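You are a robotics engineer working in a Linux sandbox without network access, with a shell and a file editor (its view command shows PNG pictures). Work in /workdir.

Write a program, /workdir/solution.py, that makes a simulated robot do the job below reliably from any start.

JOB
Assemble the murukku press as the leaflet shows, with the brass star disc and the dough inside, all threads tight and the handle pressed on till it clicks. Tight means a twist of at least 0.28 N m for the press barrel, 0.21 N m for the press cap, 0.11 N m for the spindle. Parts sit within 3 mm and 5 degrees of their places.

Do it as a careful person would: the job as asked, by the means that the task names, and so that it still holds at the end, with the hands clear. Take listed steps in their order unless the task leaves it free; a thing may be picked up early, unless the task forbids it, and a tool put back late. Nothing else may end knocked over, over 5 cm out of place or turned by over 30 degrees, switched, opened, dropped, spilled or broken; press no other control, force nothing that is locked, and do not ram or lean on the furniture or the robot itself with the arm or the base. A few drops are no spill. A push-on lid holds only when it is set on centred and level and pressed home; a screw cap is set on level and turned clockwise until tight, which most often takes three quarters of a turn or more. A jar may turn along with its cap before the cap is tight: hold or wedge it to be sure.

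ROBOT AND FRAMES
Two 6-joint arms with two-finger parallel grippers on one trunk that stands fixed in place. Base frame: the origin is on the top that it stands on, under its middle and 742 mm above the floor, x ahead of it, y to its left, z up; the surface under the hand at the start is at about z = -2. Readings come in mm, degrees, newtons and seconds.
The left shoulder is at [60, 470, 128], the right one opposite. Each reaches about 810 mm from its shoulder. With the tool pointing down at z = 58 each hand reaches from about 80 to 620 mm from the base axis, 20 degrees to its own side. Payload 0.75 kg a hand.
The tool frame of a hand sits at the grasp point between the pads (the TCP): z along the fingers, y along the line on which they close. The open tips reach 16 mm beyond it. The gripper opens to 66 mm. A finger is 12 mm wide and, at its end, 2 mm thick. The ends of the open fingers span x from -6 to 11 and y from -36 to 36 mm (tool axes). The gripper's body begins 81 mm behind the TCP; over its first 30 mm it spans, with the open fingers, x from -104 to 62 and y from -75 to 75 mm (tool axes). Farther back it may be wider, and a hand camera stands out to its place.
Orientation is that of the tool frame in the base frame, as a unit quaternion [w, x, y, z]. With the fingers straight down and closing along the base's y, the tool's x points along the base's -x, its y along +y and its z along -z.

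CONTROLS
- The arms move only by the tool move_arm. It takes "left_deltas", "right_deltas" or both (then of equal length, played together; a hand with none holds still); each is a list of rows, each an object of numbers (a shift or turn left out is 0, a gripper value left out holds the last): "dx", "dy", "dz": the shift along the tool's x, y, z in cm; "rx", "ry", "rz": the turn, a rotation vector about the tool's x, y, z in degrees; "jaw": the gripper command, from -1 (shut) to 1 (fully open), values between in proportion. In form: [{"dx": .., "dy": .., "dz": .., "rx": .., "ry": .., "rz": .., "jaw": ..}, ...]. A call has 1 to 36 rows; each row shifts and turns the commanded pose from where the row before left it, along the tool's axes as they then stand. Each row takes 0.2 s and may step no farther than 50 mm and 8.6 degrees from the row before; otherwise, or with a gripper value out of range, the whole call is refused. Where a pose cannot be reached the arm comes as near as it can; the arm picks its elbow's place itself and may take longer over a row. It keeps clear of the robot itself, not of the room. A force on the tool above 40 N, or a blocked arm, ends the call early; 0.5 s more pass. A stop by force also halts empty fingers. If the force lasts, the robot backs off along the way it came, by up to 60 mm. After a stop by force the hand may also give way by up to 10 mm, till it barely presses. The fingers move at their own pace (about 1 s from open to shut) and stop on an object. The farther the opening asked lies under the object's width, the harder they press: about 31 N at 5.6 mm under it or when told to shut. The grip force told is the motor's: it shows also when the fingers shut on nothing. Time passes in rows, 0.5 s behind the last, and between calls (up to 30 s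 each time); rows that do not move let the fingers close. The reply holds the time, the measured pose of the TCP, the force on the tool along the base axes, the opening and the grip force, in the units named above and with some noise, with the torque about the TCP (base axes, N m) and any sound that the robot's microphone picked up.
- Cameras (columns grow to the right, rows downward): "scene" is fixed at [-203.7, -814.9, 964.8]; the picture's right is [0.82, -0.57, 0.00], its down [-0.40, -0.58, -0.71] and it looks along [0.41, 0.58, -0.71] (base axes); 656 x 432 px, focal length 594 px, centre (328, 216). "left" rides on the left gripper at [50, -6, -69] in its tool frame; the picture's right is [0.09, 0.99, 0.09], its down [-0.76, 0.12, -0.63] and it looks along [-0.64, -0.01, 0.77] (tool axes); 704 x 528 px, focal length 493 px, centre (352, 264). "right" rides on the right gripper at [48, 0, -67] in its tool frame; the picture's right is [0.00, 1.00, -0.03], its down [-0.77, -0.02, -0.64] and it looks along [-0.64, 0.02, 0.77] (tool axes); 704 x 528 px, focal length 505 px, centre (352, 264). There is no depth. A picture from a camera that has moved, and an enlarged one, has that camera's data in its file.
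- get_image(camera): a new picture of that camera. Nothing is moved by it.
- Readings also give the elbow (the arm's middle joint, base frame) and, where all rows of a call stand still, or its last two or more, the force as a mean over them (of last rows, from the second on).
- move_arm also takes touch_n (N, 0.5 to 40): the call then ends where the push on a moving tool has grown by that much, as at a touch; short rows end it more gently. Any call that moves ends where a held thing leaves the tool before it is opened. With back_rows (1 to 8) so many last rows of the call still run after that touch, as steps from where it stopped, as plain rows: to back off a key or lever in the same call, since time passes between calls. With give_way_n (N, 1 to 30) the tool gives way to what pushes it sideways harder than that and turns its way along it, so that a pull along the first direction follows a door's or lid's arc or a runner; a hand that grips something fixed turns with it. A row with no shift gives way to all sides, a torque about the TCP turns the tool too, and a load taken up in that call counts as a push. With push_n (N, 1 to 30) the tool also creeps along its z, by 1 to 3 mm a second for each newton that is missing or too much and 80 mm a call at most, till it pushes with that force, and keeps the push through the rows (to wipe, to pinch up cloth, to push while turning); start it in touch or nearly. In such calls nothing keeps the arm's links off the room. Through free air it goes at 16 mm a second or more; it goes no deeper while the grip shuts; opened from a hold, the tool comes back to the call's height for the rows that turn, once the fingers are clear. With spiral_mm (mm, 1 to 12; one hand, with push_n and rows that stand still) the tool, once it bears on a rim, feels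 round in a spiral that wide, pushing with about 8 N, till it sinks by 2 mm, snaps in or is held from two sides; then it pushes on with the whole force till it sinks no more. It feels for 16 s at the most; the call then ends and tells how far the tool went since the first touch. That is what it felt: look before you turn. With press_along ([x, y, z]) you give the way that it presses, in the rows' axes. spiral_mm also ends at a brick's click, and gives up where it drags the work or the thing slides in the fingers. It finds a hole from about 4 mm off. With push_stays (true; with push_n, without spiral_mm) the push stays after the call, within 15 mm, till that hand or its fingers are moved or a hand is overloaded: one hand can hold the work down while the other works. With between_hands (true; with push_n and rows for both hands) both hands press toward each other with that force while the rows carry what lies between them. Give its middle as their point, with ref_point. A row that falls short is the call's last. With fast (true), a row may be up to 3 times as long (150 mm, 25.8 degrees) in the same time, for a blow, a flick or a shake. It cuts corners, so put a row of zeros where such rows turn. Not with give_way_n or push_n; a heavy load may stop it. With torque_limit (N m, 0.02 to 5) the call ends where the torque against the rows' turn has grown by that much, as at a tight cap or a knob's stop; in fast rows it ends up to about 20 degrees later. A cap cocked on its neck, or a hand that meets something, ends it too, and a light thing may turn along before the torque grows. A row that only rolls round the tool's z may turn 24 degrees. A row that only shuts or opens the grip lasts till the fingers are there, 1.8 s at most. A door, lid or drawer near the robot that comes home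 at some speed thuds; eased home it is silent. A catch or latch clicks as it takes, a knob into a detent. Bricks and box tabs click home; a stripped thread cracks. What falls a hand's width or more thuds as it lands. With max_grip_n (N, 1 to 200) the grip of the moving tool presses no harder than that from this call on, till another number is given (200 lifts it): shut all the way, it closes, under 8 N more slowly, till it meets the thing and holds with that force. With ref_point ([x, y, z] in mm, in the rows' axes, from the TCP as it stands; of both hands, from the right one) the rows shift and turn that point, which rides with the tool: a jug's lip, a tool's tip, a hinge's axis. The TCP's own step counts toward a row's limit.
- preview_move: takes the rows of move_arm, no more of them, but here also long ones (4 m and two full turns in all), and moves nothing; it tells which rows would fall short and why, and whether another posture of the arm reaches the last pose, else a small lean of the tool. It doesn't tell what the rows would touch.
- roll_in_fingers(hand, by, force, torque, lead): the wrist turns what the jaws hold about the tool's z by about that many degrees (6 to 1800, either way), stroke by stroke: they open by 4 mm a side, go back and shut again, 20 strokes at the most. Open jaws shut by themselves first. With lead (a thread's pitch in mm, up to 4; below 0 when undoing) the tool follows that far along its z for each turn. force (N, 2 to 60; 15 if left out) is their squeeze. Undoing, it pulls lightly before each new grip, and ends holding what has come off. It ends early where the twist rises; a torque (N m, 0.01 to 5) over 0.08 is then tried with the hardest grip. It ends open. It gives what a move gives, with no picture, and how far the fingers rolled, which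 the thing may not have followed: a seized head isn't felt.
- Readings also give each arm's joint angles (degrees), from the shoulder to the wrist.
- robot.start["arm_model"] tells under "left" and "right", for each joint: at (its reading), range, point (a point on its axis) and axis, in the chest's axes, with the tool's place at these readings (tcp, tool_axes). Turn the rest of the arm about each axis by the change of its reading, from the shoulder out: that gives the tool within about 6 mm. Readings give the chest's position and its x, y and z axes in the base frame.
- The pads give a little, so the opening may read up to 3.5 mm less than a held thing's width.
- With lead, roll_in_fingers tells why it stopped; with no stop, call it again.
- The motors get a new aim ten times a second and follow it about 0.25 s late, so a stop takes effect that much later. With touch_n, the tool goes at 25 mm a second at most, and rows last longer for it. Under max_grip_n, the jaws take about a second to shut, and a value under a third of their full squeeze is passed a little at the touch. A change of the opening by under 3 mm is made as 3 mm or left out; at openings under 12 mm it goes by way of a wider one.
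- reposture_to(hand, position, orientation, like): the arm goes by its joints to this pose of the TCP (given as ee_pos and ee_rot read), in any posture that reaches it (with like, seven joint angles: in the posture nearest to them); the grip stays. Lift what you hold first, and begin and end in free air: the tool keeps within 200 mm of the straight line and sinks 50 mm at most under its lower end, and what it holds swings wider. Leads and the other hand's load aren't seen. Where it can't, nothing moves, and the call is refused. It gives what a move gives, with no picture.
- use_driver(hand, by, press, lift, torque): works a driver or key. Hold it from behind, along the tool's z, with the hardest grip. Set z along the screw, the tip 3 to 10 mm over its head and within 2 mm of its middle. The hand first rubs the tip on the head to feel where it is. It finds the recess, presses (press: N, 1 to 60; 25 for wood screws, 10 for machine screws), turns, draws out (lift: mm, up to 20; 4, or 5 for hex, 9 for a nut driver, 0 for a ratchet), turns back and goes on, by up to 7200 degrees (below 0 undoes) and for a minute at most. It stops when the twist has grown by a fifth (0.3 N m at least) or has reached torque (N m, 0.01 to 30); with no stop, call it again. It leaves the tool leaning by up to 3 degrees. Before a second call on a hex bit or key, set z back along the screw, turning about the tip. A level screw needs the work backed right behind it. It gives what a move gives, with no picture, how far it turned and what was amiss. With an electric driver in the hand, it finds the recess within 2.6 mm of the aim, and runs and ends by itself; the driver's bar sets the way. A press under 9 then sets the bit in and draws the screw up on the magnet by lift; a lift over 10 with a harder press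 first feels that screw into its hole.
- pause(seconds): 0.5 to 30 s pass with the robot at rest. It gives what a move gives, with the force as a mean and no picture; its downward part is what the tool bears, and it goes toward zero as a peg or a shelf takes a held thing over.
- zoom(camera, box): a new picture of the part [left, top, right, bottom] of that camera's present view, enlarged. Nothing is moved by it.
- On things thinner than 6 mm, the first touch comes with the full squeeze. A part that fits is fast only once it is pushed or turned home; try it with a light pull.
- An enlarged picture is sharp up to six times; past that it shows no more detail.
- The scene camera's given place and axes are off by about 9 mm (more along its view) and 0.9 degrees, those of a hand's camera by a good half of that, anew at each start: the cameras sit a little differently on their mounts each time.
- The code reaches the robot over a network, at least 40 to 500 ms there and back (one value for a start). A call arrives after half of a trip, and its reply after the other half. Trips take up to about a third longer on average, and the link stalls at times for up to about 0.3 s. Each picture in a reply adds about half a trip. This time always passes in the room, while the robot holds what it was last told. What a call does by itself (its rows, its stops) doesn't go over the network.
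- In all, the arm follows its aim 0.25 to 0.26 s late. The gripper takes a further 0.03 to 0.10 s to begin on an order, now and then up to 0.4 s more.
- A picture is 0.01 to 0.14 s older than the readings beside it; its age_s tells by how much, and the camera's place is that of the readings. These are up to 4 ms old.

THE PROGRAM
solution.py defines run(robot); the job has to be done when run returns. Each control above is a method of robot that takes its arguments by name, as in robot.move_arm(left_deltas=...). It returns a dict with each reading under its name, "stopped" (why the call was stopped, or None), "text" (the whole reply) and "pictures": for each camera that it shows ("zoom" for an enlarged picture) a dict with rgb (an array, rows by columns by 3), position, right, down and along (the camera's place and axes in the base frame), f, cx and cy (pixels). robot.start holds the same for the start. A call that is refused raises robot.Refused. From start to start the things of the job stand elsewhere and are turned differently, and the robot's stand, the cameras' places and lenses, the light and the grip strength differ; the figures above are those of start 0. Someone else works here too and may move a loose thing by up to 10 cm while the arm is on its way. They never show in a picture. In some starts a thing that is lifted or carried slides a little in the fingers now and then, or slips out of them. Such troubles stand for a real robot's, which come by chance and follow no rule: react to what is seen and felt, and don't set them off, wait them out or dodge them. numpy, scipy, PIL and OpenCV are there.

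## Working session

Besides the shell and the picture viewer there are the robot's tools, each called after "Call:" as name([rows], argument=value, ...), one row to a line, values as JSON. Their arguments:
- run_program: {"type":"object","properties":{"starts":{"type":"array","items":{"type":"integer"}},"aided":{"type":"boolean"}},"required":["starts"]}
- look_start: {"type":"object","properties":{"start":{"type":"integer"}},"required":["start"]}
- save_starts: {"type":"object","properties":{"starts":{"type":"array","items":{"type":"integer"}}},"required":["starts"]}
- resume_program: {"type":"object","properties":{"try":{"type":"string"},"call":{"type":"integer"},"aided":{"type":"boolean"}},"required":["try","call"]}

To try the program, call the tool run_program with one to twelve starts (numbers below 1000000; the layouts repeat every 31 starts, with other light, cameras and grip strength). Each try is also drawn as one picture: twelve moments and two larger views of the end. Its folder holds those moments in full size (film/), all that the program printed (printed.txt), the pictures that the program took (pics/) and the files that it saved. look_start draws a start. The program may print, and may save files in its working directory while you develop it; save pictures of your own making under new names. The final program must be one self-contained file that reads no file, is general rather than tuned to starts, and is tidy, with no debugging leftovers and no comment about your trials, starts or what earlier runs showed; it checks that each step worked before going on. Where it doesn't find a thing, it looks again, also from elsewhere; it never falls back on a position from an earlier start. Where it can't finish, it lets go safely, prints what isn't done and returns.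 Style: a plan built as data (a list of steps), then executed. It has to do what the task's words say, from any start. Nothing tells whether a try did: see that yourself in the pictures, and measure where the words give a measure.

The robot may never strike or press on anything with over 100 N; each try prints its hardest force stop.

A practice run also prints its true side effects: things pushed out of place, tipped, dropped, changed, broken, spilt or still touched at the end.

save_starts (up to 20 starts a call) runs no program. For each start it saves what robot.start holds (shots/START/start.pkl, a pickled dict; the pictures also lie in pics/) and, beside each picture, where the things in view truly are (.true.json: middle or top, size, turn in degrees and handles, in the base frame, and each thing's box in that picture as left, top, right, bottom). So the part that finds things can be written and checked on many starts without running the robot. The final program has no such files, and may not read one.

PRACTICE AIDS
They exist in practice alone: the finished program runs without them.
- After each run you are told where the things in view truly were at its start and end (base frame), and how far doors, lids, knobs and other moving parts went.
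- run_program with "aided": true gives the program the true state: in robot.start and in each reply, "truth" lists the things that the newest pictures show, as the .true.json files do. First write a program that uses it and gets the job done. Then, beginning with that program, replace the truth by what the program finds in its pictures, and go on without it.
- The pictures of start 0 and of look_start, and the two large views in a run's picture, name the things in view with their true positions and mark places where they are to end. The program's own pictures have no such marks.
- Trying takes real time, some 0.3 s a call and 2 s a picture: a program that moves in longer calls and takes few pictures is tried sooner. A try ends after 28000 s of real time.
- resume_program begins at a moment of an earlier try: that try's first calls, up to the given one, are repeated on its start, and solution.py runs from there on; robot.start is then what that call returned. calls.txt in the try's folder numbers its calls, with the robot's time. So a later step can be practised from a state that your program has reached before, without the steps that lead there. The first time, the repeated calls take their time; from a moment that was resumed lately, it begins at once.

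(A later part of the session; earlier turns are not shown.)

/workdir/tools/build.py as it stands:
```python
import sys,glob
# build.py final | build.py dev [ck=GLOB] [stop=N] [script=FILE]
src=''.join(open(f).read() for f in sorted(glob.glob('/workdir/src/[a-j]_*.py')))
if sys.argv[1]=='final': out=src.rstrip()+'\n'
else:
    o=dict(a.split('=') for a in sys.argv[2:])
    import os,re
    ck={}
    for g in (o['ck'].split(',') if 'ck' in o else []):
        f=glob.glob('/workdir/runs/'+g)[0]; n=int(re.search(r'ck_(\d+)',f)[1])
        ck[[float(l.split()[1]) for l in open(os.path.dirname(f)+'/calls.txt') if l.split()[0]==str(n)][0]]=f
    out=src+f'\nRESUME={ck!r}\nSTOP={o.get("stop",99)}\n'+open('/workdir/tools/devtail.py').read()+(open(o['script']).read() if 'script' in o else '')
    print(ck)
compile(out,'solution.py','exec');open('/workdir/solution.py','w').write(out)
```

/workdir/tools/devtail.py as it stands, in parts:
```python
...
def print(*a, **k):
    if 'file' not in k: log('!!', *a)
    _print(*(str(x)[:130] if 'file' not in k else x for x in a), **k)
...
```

```bash
cd /workdir && python tools/build.py final && cp solution.py tmp/final_115.py && rm -rf tmp/src_115 && cp -r src tmp/src_115
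```

```text
(no output)
```

Call:
run_program(starts=[173,174,175,176,177,178,179,180,181,182,183,184])

```text
start 173: the program ran to its end; ended at 1106 s after 616 calls; force stops 0; side effects: none; picture: runs/115_start173/film.png
truly, at the start (base frame, mm): press tripod middle [286.0, -121.0, 32.0], turned -176.0 degrees; star disc middle [116.0, 183.0, 8.0], turned 91.0 degrees; dough roll middle [204.0, 312.0, 27.0], turned 168.0 degrees; piston middle [239.0, -333.0, 11.0], turned -60.0 degrees; press barrel middle [260.0, 198.0, 40.0], turned 86.0 degrees; press cap middle [398.0, -322.0, 12.0], turned 176.0 degrees; spindle middle [383.0, -409.0, 46.0], turned -87.0 degrees; wooden handle middle [278.0, -422.0, 8.0], turned 126.0 degrees; murukku press leaflet middle [532.0, -44.0, 128.0], turned -81.0 degrees; spindle tray middle [326.0, -375.0, 12.0], turned -84.0 degrees; disc tray middle [170.0, 247.0, 1.0], turned -77.0 degrees; noodle disc middle [96.0, 280.0, 8.0], turned -77.0 degrees
truly, at the end (base frame, mm): press tripod middle [169.0, -99.0, 32.0], turned -149.0 degrees; dough roll middle [161.0, -84.0, 89.0], turned -127.0 degrees; press barrel middle [161.0, -84.0, 102.0], turned -61.0 degrees; press cap middle [161.0, -84.0, 149.0], turned 105.0 degrees; spindle middle [161.0, -84.0, 187.0], turned -78.0 degrees; wooden handle middle [161.0, -84.0, 231.0], turned -104.0 degrees; spindle tray middle [326.0, -375.0, 12.0], turned -84.0 degrees; disc tray middle [170.0, 247.0, 1.0], turned -77.0 degrees; noodle disc middle [96.0, 280.0, 8.0], turned -77.0 degrees; napkin middle [340.0, -632.0, 18.0], its own corners [[338.0, -613.0, -4.0], [347.0, -732.0, 4.0], [386.0, -742.0, -4.0], [395.0, -504.0, -4.0]],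 30% lying open; murukku press leaflet middle [532.0, -44.0, 128.0], turned -81.0 degrees
The press is assembled.

start 174: the program ran to its end; ended at 1012 s after 619 calls; force stops 0; side effects: none; picture: runs/115_start174/film.png
truly, at the start (base frame, mm): press tripod middle [358.0, -22.0, 27.0], turned 108.0 degrees; star disc middle [188.0, 195.0, 5.0], turned 137.0 degrees; dough roll middle [250.0, 343.0, 23.0], turned -16.0 degrees; press barrel middle [291.0, 263.0, 35.0], turned -161.0 degrees; press cap middle [364.0, -287.0, 7.0], turned 85.0 degrees; spindle middle [358.0, -379.0, 41.0], turned 19.0 degrees; wooden handle middle [246.0, -388.0, 3.0], turned 136.0 degrees; murukku press leaflet middle [549.0, 24.0, 124.0], turned -84.0 degrees; disc tray middle [223.0, 265.0, -3.0], turned -63.0 degrees; noodle disc middle [144.0, 279.0, 5.0], turned -63.0 degrees; spindle tray middle [305.0, -330.0, 7.0], turned -83.0 degrees
truly, at the end (base frame, mm): press tripod middle [152.0, -90.0, 27.0], turned 105.0 degrees; dough roll middle [168.0, -86.0, 83.0], turned 14.0 degrees; press barrel middle [168.0, -85.0, 96.0], turned -35.0 degrees; press cap middle [168.0, -85.0, 143.0], turned -40.0 degrees; spindle middle [168.0, -85.0, 179.0], turned -44.0 degrees; wooden handle middle [168.0, -85.0, 223.0], turned -106.0 degrees; spindle tray middle [305.0, -330.0, 7.0], turned -83.0 degrees; disc tray middle [223.0, 265.0, -3.0], turned -63.0 degrees; noodle disc middle [144.0, 279.0, 5.0], turned -63.0 degrees; napkin middle [341.0, -606.0, 14.0], its own corners [[340.0, -587.0, -9.0], [342.0, -706.0, -1.0], [380.0, -718.0, -9.0], [404.0, -481.0, -9.0]], 30% lying open; murukku press leaflet middle [549.0, 24.0, 124.0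], turned -84.0 degrees
The press is assembled.

start 175: the program ran to its end; ended at 1007 s after 601 calls; force stops 0; side effects: none; picture: runs/115_start175/film.png
truly, at the start (base frame, mm): press tripod middle [369.0, -39.0, 40.0], turned -173.0 degrees; star disc middle [201.0, 182.0, 12.0], turned 109.0 degrees; dough roll middle [348.0, 267.0, 33.0], turned 6.0 degrees; piston middle [210.0, -281.0, 15.0], turned -173.0 degrees; press barrel middle [345.0, 200.0, 48.0], turned -9.0 degrees; press cap middle [371.0, -246.0, 17.0], turned -65.0 degrees; spindle middle [389.0, -355.0, 55.0], turned 156.0 degrees; wooden handle middle [253.0, -386.0, 12.0], turned 179.0 degrees; disc tray middle [268.0, 235.0, 4.0], turned -84.0 degrees; murukku press leaflet middle [560.0, -100.0, 131.0], turned -87.0 degrees; spindle tray middle [300.0, -310.0, 16.0], turned -81.0 degrees; noodle disc middle [189.0, 274.0, 12.0], turned -84.0 degrees
truly, at the end (base frame, mm): press tripod middle [171.0, -88.0, 40.0], turned -107.0 degrees; dough roll middle [151.0, -83.0, 103.0], turned -39.0 degrees; press barrel middle [152.0, -82.0, 118.0], turned 14.0 degrees; press cap middle [152.0, -82.0, 171.0], turned 31.0 degrees; spindle middle [152.0, -82.0, 212.0], turned -53.0 degrees; wooden handle middle [152.0, -82.0, 262.0], turned -101.0 degrees; spindle tray middle [300.0, -310.0, 16.0], turned -81.0 degrees; noodle disc middle [189.0, 274.0, 12.0], turned -84.0 degrees; disc tray middle [268.0, 235.0, 4.0], turned -84.0 degrees; napkin middle [279.0, -629.0, 21.0], its own corners [[280.0, -610.0, -1.0], [269.0, -729.0, 6.0], [306.0, -745.0, -1.0], [354.0, -512.0, -1.0]], 30% lying open; murukku press leaflet middle [560.0, -100.0, 131.0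], turned -87.0 degrees
The press is assembled.

start 176: the program ran to its end; ended at 1084 s after 612 calls; force stops 0; side effects: none; picture: runs/115_start176/film.png
truly, at the start (base frame, mm): press tripod middle [193.0, -42.0, 33.0], turned -177.0 degrees; star disc middle [139.0, 171.0, 5.0], turned 108.0 degrees; dough roll middle [265.0, 300.0, 26.0], turned -147.0 degrees; piston middle [220.0, -190.0, 8.0], turned -148.0 degrees; press barrel middle [286.0, 201.0, 41.0], turned -132.0 degrees; press cap middle [363.0, -175.0, 10.0], turned -73.0 degrees; spindle middle [375.0, -285.0, 48.0], turned 98.0 degrees; wooden handle middle [251.0, -320.0, 5.0], turned 167.0 degrees; murukku press leaflet middle [516.0, 29.0, 124.0], turned -80.0 degrees; disc tray middle [201.0, 236.0, -3.0], turned -81.0 degrees; spindle tray middle [285.0, -242.0, 9.0], turned -79.0 degrees; noodle disc middle [120.0, 274.0, 5.0], turned -81.0 degrees
truly, at the end (base frame, mm): press tripod middle [128.0, -100.0, 33.0], turned 141.0 degrees; dough roll middle [140.0, -85.0, 96.0], turned -116.0 degrees; piston middle [141.0, -84.0, 140.0], turned -113.0 degrees; press barrel middle [141.0, -85.0, 111.0], turned -28.0 degrees; press cap middle [141.0, -85.0, 164.0], turned 145.0 degrees; spindle middle [141.0, -85.0, 206.0], turned 28.0 degrees; wooden handle middle [141.0, -85.0, 256.0], turned -102.0 degrees; spindle tray middle [284.0, -242.0, 9.0], turned -79.0 degrees; disc tray middle [201.0, 236.0, -3.0], turned -81.0 degrees; noodle disc middle [120.0, 274.0, 5.0], turned -81.0 degrees; napkin middle [319.0, -528.0, 14.0], its own corners [[316.0, -509.0, -8.0], [325.0, -628.0, -1.0], [364.0, -638.0, -8.0], [374.0, -400.0, -8.0]], 30%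 lying open; murukku press leaflet middle [516.0, 29.0, 124.0], turned -80.0 degrees
stand the tripod within reach: the tripod has been moved
The press is assembled.

start 177: the program ran to its end; ended at 990 s after 617 calls; force stops 0; side effects: none; picture: runs/115_start177/film.png
truly, at the start (base frame, mm): press tripod middle [382.0, -92.0, 40.0], turned -153.0 degrees; star disc middle [186.0, 140.0, 12.0], turned 111.0 degrees; dough roll middle [278.0, 287.0, 34.0], turned -40.0 degrees; piston middle [291.0, -304.0, 16.0], turned -90.0 degrees; press barrel middle [309.0, 194.0, 48.0], turned 116.0 degrees; press cap middle [454.0, -249.0, 18.0], turned -21.0 degrees; spindle middle [471.0, -390.0, 56.0], turned 17.0 degrees; wooden handle middle [339.0, -394.0, 13.0], turned -161.0 degrees; disc tray middle [242.0, 215.0, 5.0], turned -74.0 degrees; spindle tray middle [380.0, -330.0, 17.0], turned -75.0 degrees; murukku press leaflet middle [566.0, 29.0, 132.0], turned -77.0 degrees; noodle disc middle [157.0, 245.0, 12.0], turned -74.0 degrees
truly, at the end (base frame, mm): press tripod middle [163.0, -99.0, 40.0], turned -129.0 degrees; dough roll middle [148.0, -87.0, 103.0], turned -29.0 degrees; piston middle [149.0, -88.0, 146.0], turned -49.0 degrees; press barrel middle [148.0, -87.0, 118.0], turned 13.0 degrees; press cap middle [148.0, -87.0, 170.0], turned 3.0 degrees; spindle middle [148.0, -87.0, 211.0], turned -35.0 degrees; wooden handle middle [148.0, -87.0, 260.0], turned -100.0 degrees; spindle tray middle [380.0, -330.0, 17.0], turned -75.0 degrees; disc tray middle [242.0, 215.0, 5.0], turned -74.0 degrees; noodle disc middle [157.0, 245.0, 12.0], turned -74.0 degrees; napkin middle [429.0, -626.0, 22.0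], its own corners [[425.0, -608.0, 0.0], [442.0, -726.0, 8.0], [482.0, -733.0, 0.0], [475.0, -495.0, 0.0]], 30% lying open; murukku press leaflet middle [566.0, 29.0, 132.0], turned -77.0 degrees
screw the barrel tight: the barrel no longer stands between the fingers
The press is assembled.

start 178: the program ran to its end; ended at 1188 s after 656 calls; force stops 0; side effects: none; picture: runs/115_start178/film.png
truly, at the start (base frame, mm): press tripod middle [329.0, -37.0, 35.0], turned -134.0 degrees; star disc middle [198.0, 196.0, 9.0], turned -116.0 degrees; dough roll middle [334.0, 249.0, 29.0], turned -90.0 degrees; press barrel middle [302.0, 180.0, 43.0], turned -163.0 degrees; press cap middle [363.0, -266.0, 13.0], turned 21.0 degrees; spindle middle [374.0, -360.0, 49.0], turned 115.0 degrees; wooden handle middle [252.0, -366.0, 9.0], turned -175.0 degrees; disc tray middle [273.0, 228.0, 1.0], turned -103.0 degrees; spindle tray middle [293.0, -311.0, 13.0], turned -85.0 degrees; murukku press leaflet middle [551.0, 0.0, 128.0], turned -89.0 degrees; noodle disc middle [220.0, 291.0, 9.0], turned -103.0 degrees
truly, at the end (base frame, mm): press tripod middle [173.0, -90.0, 35.0], turned -122.0 degrees; dough roll middle [157.0, -81.0, 95.0], turned -127.0 degrees; press barrel middle [157.0, -80.0, 109.0], turned 22.0 degrees; press cap middle [157.0, -80.0, 159.0], turned -45.0 degrees; spindle middle [157.0, -80.0, 198.0], turned -2.0 degrees; wooden handle middle [157.0, -80.0, 245.0], turned -103.0 degrees; spindle tray middle [292.0, -311.0, 13.0], turned -85.0 degrees; noodle disc middle [220.0, 291.0, 9.0], turned -103.0 degrees; disc tray middle [273.0, 228.0, 1.0], turned -103.0 degrees; napkin middle [274.0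, -625.0, 18.0], its own corners [[275.0, -606.0, -4.0], [264.0, -725.0, 4.0], [301.0, -741.0, -4.0], [349.0, -508.0, -4.0]], 30% lying open; murukku press leaflet middle [551.0, 0.0, 128.0], turned -89.0 degrees
set the barrel into the ring: stopped in row 5 (left hand): the held thing left the tool; the commanded pose is now the measured one
The press is assembled.

start 179: the program ran to its end; ended at 1116 s after 582 calls; force stops 0; side effects: none; picture: runs/115_start179/film.png
truly, at the start (base frame, mm): press tripod middle [361.0, -44.0, 29.0], turned -178.0 degrees; star disc middle [317.0, 146.0, 4.0], turned -94.0 degrees; dough roll middle [440.0, 276.0, 24.0], turned -44.0 degrees; piston middle [251.0, -286.0, 7.0], turned 31.0 degrees; press barrel middle [444.0, 189.0, 38.0], turned 0.0 degrees; press cap middle [416.0, -289.0, 8.0], turned 27.0 degrees; spindle middle [391.0, -403.0, 44.0], turned 27.0 degrees; wooden handle middle [276.0, -365.0, 4.0], turned 165.0 degrees; noodle disc middle [294.0, 243.0, 4.0], turned -77.0 degrees; disc tray middle [373.0, 213.0, -3.0], turned -77.0 degrees; murukku press leaflet middle [626.0, -70.0, 123.0], turned -96.0 degrees; spindle tray middle [333.0, -321.0, 8.0], turned -95.0 degrees
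truly, at the end (base frame, mm): press tripod middle [168.0, -85.0, 29.0], turned -115.0 degrees; star disc middle [150.0, -77.0, 59.0], turned -133.0 degrees; dough roll middle [151.0, -78.0, 89.0], turned -90.0 degrees; press barrel middle [151.0, -77.0, 103.0], turned -156.0 degrees; press cap middle [151.0, -77.0, 153.0], turned -61.0 degrees; spindle middle [151.0, -77.0, 192.0], turned -60.0 degrees; wooden handle middle [151.0, -77.0, 238.0], turned -104.0 degrees; spindle tray middle [333.0, -321.0, 8.0], turned -95.0 degrees; noodle disc middle [294.0, 243.0, 4.0], turned -77.0 degrees; disc tray middle [373.0, 213.0, -3.0], turned -77.0 degrees; napkin middle [267.0, -620.0, 13.0], its own corners [[270.0, -602.0, -9.0], [244.0, -718.0, -1.0], [279.0, -739.0, -9.0], [356.0, -514.0, -9.0]], 30% lying open; murukku press leaflet middle [626.0, -70.0, 123.0], turned -96.0 degrees
The press is assembled.

start 180: the program ran to its end; ended at 969 s after 583 calls; force stops 0; side effects: none; picture: runs/115_start180/film.png
truly, at the start (base frame, mm): press tripod middle [327.0, -80.0, 31.0], turned -118.0 degrees; star disc middle [196.0, 195.0, 7.0], turned -119.0 degrees; dough roll middle [298.0, 304.0, 25.0], turned -24.0 degrees; piston middle [230.0, -290.0, 8.0], turned 143.0 degrees; press barrel middle [333.0, 202.0, 39.0], turned -7.0 degrees; press cap middle [376.0, -298.0, 10.0], turned -157.0 degrees; spindle middle [365.0, -402.0, 45.0], turned -21.0 degrees; wooden handle middle [240.0, -387.0, 5.0], turned 178.0 degrees; spindle tray middle [303.0, -326.0, 9.0], turned -94.0 degrees; murukku press leaflet middle [558.0, 3.0, 125.0], turned -85.0 degrees; disc tray middle [260.0, 245.0, -1.0], turned -83.0 degrees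; noodle disc middle [187.0, 284.0, 7.0], turned -83.0 degrees
truly, at the end (base frame, mm): press tripod middle [174.0, -95.0, 31.0], turned -131.0 degrees; dough roll middle [161.0, -85.0, 89.0], turned -71.0 degrees; press barrel middle [161.0, -83.0, 102.0], turned 10.0 degrees; press cap middle [161.0, -83.0, 151.0], turned 0.0 degrees; spindle middle [161.0, -83.0, 189.0], turned 43.0 degrees; wooden handle middle [161.0, -83.0, 234.0], turned -103.0 degrees; spindle tray middle [303.0, -326.0, 9.0], turned -94.0 degrees; noodle disc middle [187.0, 284.0, 7.0], turned -83.0 degrees; disc tray middle [260.0, 245.0, -1.0], turned -83.0 degrees; napkin middle [312.0, -590.0, 16.0], its own corners [[311.0, -571.0, -7.0], [309.0, -691.0, 1.0], [347.0, -704.0, -7.0], [379.0, -468.0, -7.0]], 30% lying open; murukku press leaflet middle [558.0, 3.0, 125.0], turned -85.0 degrees
The press is assembled.

start 181: the program ran to its end; ended at 1135 s after 676 calls; force stops 0; side effects: none; picture: runs/115_start181/film.png
truly, at the start (base frame, mm): press tripod middle [281.0, -96.0, 33.0], turned 74.0 degrees; star disc middle [235.0, 158.0, 11.0], turned -66.0 degrees; dough roll middle [313.0, 301.0, 28.0], turned -179.0 degrees; piston middle [288.0, -303.0, 12.0], turned -118.0 degrees; press barrel middle [333.0, 226.0, 41.0], turned 61.0 degrees; press cap middle [394.0, -353.0, 14.0], turned -121.0 degrees; spindle middle [412.0, -410.0, 47.0], turned 20.0 degrees; wooden handle middle [317.0, -407.0, 10.0], turned 135.0 degrees; disc tray middle [274.0, 232.0, 4.0], turned -62.0 degrees; noodle disc middle [189.0, 243.0, 11.0], turned -62.0 degrees; murukku press leaflet middle [575.0, -32.0, 130.0], turned -82.0 degrees; spindle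 tray middle [348.0, -379.0, 13.0], turned -93.0 degrees
truly, at the end (base frame, mm): press tripod middle [147.0, -75.0, 33.0], turned 66.0 degrees; dough roll middle [161.0, -82.0, 88.0], turned 81.0 degrees; press barrel middle [162.0, -82.0, 101.0], turned 132.0 degrees; press cap middle [162.0, -82.0, 146.0], turned 175.0 degrees; spindle middle [162.0, -82.0, 182.0], turned -89.0 degrees; wooden handle middle [162.0, -82.0, 224.0], turned -107.0 degrees; spindle tray middle [348.0, -379.0, 13.0], turned -93.0 degrees; disc tray middle [274.0, 232.0, 4.0], turned -62.0 degrees; noodle disc middle [189.0, 243.0, 11.0], turned -62.0 degrees; napkin middle [360.0, -625.0, 20.0], its own corners [[358.0, -607.0, -2.0], [362.0, -726.0, 6.0], [401.0, -737.0, -2.0], [420.0, -500.0, -2.0]], 30% lying open; murukku press leaflet middle [575.0, -32.0, 130.0], turned -82.0 degrees
lay the piston on the dough: the piston has been moved
lay the piston on the dough: stopped in row 5 (right hand): the held thing left the tool; the commanded pose is now the measured one
screw the spindle tight: the spindle no longer stands between the fingers
The press is assembled.

start 182: the program ran to its end; ended at 1096 s after 634 calls; force stops 0; side effects: none; picture: runs/115_start182/film.png
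truly, at the start (base frame, mm): press tripod middle [355.0, -61.0, 36.0], turned 1.0 degrees; star disc middle [184.0, 109.0, 10.0], turned 122.0 degrees; dough roll middle [246.0, 257.0, 31.0], turned 106.0 degrees; piston middle [263.0, -279.0, 13.0], turned -135.0 degrees; press barrel middle [286.0, 152.0, 45.0], turned 159.0 degrees; press cap middle [397.0, -267.0, 14.0], turned 32.0 degrees; spindle middle [422.0, -370.0, 52.0], turned -17.0 degrees; wooden handle middle [315.0, -358.0, 10.0], turned -91.0 degrees; disc tray middle [225.0, 179.0, 2.0], turned -66.0 degrees; noodle disc middle [143.0, 200.0, 10.0], turned -66.0 degrees; murukku press leaflet middle [548.0, -15.0, 129.0], turned -78.0 degrees; spindle tray middle [338.0, -320.0, 14.0], turned -85.0 degrees
truly, at the end (base frame, mm): press tripod middle [142.0, -64.0, 36.0], turned 15.0 degrees; dough roll middle [146.0, -82.0, 98.0], turned 25.0 degrees; piston middle [148.0, -83.0, 141.0], turned -106.0 degrees; press barrel middle [147.0, -82.0, 113.0], turned -119.0 degrees; press cap middle [147.0, -82.0, 164.0], turned -98.0 degrees; wooden handle middle [147.0, -82.0, 253.0], turned -102.0 degrees; spindle tray middle [338.0, -320.0, 14.0], turned -85.0 degrees; disc tray middle [225.0, 179.0, 2.0], turned -66.0 degrees; noodle disc middle [143.0, 201.0, 10.0], turned -66.0 degrees; napkin middle [375.0, -634.0, 19.0], its own corners [[372.0, -615.0, -3.0], [384.0, -734.0, 4.0], [423.0, -742.0, -3.0], [427.0, -505.0, -3.0]], 30% lying open; murukku press leaflet middle [548.0, -15.0, 129.0], turned -78.0 degrees
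stand the tripod within reach: the tripod has been moved
lay the star disc into the ring: stopped in row 1 (left hand): the held thing left the tool; the commanded pose is now the measured one
lay the piston on the dough: stopped in row 5 (right hand): the held thing left the tool; the commanded pose is now the measured one
set the handle on the spindle: stopped in row 5 (right hand): the held thing left the tool; the commanded pose is now the measured one
The press is assembled.

start 183: the program ran to its end; ended at 1035 s after 595 calls; force stops 0; side effects: none; picture: runs/115_start183/film.png
truly, at the start (base frame, mm): press tripod middle [352.0, -25.0, 40.0], turned -10.0 degrees; star disc middle [254.0, 177.0, 12.0], turned 95.0 degrees; dough roll middle [373.0, 271.0, 34.0], turned -42.0 degrees; piston middle [210.0, -237.0, 16.0], turned 107.0 degrees; press barrel middle [402.0, 165.0, 48.0], turned 23.0 degrees; press cap middle [364.0, -276.0, 18.0], turned -6.0 degrees; spindle middle [378.0, -369.0, 56.0], turned 134.0 degrees; wooden handle middle [266.0, -345.0, 13.0], turned -15.0 degrees; disc tray middle [325.0, 223.0, 5.0], turned -91.0 degrees; noodle disc middle [256.0, 274.0, 12.0], turned -91.0 degrees; spindle tray middle [303.0, -304.0, 17.0], turned -95.0 degrees; murukku press leaflet middle [583.0, -61.0, 131.0], turned -88.0 degrees
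truly, at the end (base frame, mm): press tripod middle [146.0, -65.0, 40.0], turned 8.0 degrees; dough roll middle [147.0, -84.0, 104.0], turned -99.0 degrees; press barrel middle [148.0, -84.0, 118.0], turned 104.0 degrees; press cap middle [148.0, -84.0, 171.0], turned -178.0 degrees; spindle middle [148.0, -84.0, 213.0], turned -8.0 degrees; wooden handle middle [148.0, -84.0, 262.0], turned 81.0 degrees; spindle tray middle [303.0, -304.0, 17.0], turned -95.0 degrees; noodle disc middle [256.0, 274.0, 12.0], turned -91.0 degrees; disc tray middle [325.0, 223.0, 5.0], turned -91.0 degrees; napkin middle [304.0, -599.0, 22.0], its own corners [[305.0, -581.0, -1.0], [295.0, -699.0, 7.0], [331.0, -715.0, -1.0], [379.0, -482.0, -1.0]], 30% lying open; murukku press leaflet middle [583.0, -61.0, 131.0], turned -88.0 degrees
The press is assembled.

start 184: the program ran to its end; ended at 1074 s after 556 calls; force stops 0; side effects: none; picture: runs/115_start184/film.png
truly, at the start (base frame, mm): press tripod middle [309.0, -99.0, 38.0], turned 154.0 degrees; star disc middle [299.0, 147.0, 9.0], turned 55.0 degrees; dough roll middle [432.0, 253.0, 31.0], turned 145.0 degrees; piston middle [213.0, -340.0, 14.0], turned -101.0 degrees; press barrel middle [434.0, 123.0, 46.0], turned 147.0 degrees; press cap middle [370.0, -290.0, 15.0], turned -39.0 degrees; spindle middle [432.0, -384.0, 53.0], turned 113.0 degrees; wooden handle middle [296.0, -410.0, 10.0], turned -170.0 degrees; disc tray middle [365.0, 196.0, 2.0], turned -94.0 degrees; noodle disc middle [303.0, 250.0, 9.0], turned -94.0 degrees; spindle tray middle [323.0, -362.0, 15.0], turned -76.0 degrees; murukku press leaflet middle [616.0, -141.0, 129.0], turned -89.0 degrees
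truly, at the end (base frame, mm): press tripod middle [127.0, -92.0, 38.0], turned 114.0 degrees; star disc middle [144.0, -85.0, 68.0], turned 19.0 degrees; dough roll middle [146.0, -83.0, 100.0], turned 97.0 degrees; press barrel middle [145.0, -84.0, 115.0], turned -165.0 degrees; press cap middle [145.0, -84.0, 168.0], turned 86.0 degrees; wooden handle middle [145.0, -84.0, 258.0], turned -103.0 degrees; spindle tray middle [323.0, -362.0, 15.0], turned -76.0 degrees; disc tray middle [365.0, 196.0, 2.0], turned -94.0 degrees; napkin middle [313.0, -673.0, 19.0], its own corners [[314.0, -654.0, -3.0], [299.0, -773.0, 5.0], [335.0, -790.0, -3.0], [392.0, -559.0, -3.0]], 30% lying open; murukku press leaflet middle [616.0, -141.0, 129.0], turned -89.0 degrees
The press is assembled.
```

View /workdir/runs/115_start182/film.png

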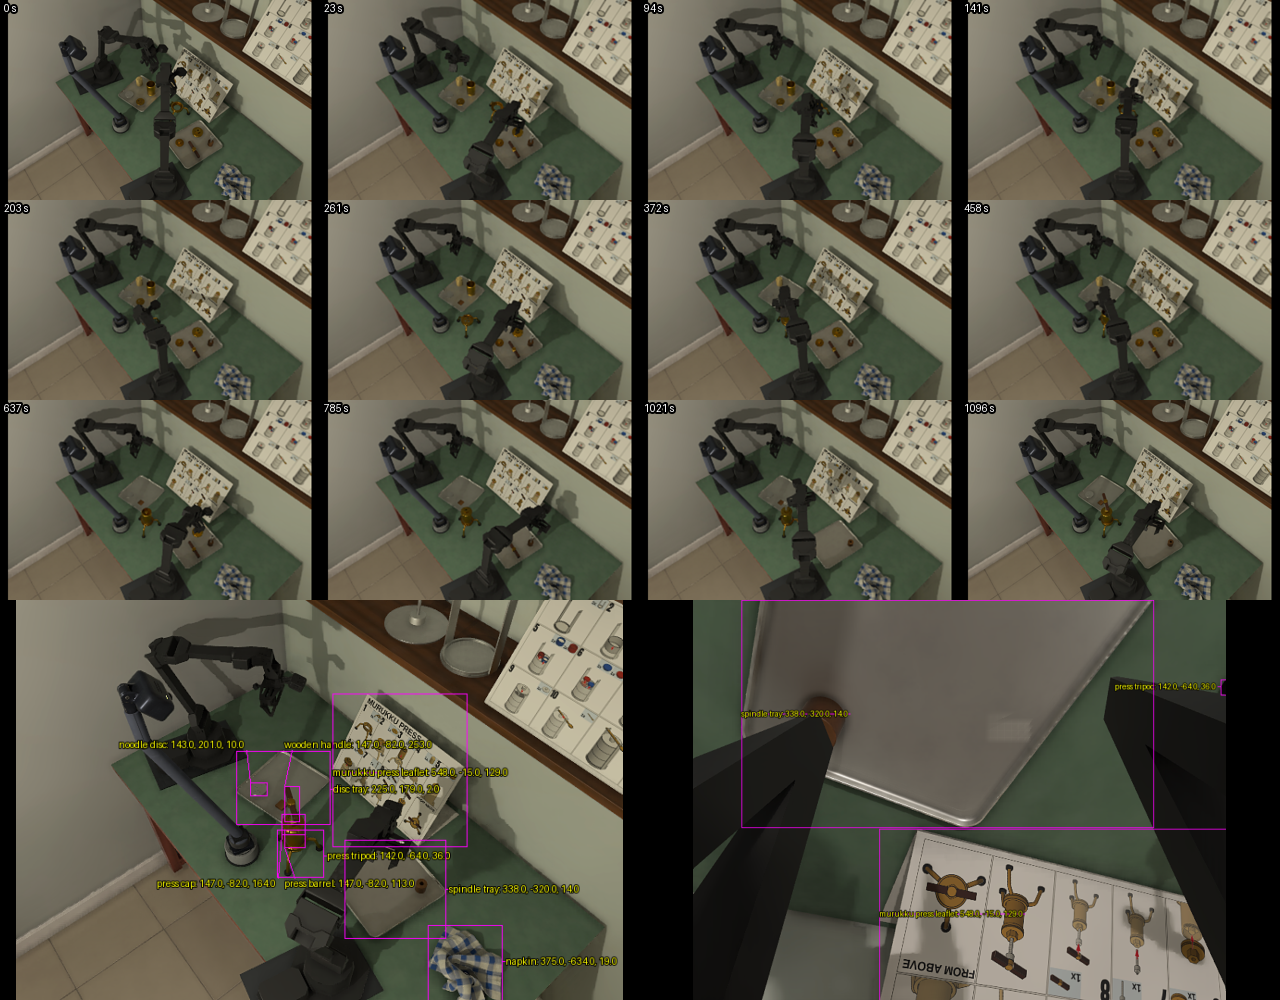

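```bash
cd /workdir && ls runs/115_start182 runs/115_start182/film && for d in runs/115_*; do echo $d snap:$(grep -c -i "snap" $d/calls.txt) crack:$(grep -c -i "crack" $d/calls.txt) thud:$(grep -c -i thud $d/calls.txt); done; sed -n 1,4p runs/115_start182/calls.txt | cut -c1-200
python - <<'EOF'
z={173:(32,102,149,231),174:(27,96,143,223),175:(40,118,171,262),176:(33,111,164,256),177:(40,118,170,260),178:(35,109,159,245),179:(29,103,153,238),180:(31,102,151,234),181:(33,101,146,224),182:(36,113,164,253),183:(40,118,171,262),184:(38,115,168,258)}
for k,(t,b,c,h) in z.items(): print(k,'barrel %.3f handle %.3f  handle off %.1f mm'%((b-t)/(c-t),(h-c)/(c-t),h-c-0.695*(c-t)))
EOF
```

```text
runs/115_start182:
calls.txt
film
film.png
pics
printed.txt
solution.py

runs/115_start182/film:
00_0s.png
01_23s.png
02_94s.png
03_141s.png
04_203s.png
05_261s.png
06_372s.png
07_458s.png
08_637s.png
09_785s.png
10_1021s.png
11_1096s.png
runs/115_start173 snap:0 crack:0 thud:0
runs/115_start174 snap:0 crack:0 thud:0
runs/115_start175 snap:0 crack:0 thud:0
runs/115_start176 snap:0 crack:0 thud:0
runs/115_start177 snap:0 crack:0 thud:0
runs/115_start178 snap:0 crack:0 thud:0
runs/115_start179 snap:0 crack:0 thud:0
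runs/115_start180 snap:0 crack:0 thud:0
runs/115_start181 snap:0 crack:0 thud:0
runs/115_start182 snap:0 crack:0 thud:0
runs/115_start183 snap:0 crack:0 thud:0
runs/115_start184 snap:0 crack:0 thud:0
1 5.1 s move_arm
2 7.6 s move_arm
3 7.7 s get_image
4 9.7 s move_arm
173 barrel 0.598 handle 0.701  handle off 0.7 mm
174 barrel 0.595 handle 0.690  handle off -0.6 mm
175 barrel 0.595 handle 0.695  handle off -0.0 mm
176 barrel 0.595 handle 0.702  handle off 1.0 mm
177 barrel 0.600 handle 0.692  handle off -0.3 mm
178 barrel 0.597 handle 0.694  handle off -0.2 mm
179 barrel 0.597 handle 0.685  handle off -1.2 mm
180 barrel 0.592 handle 0.692  handle off -0.4 mm
181 barrel 0.602 handle 0.690  handle off -0.5 mm
182 barrel 0.602 handle 0.695  handle off 0.0 mm
183 barrel 0.595 handle 0.695  handle off -0.0 mm
184 barrel 0.592 handle 0.692  handle off -0.3 mm
```

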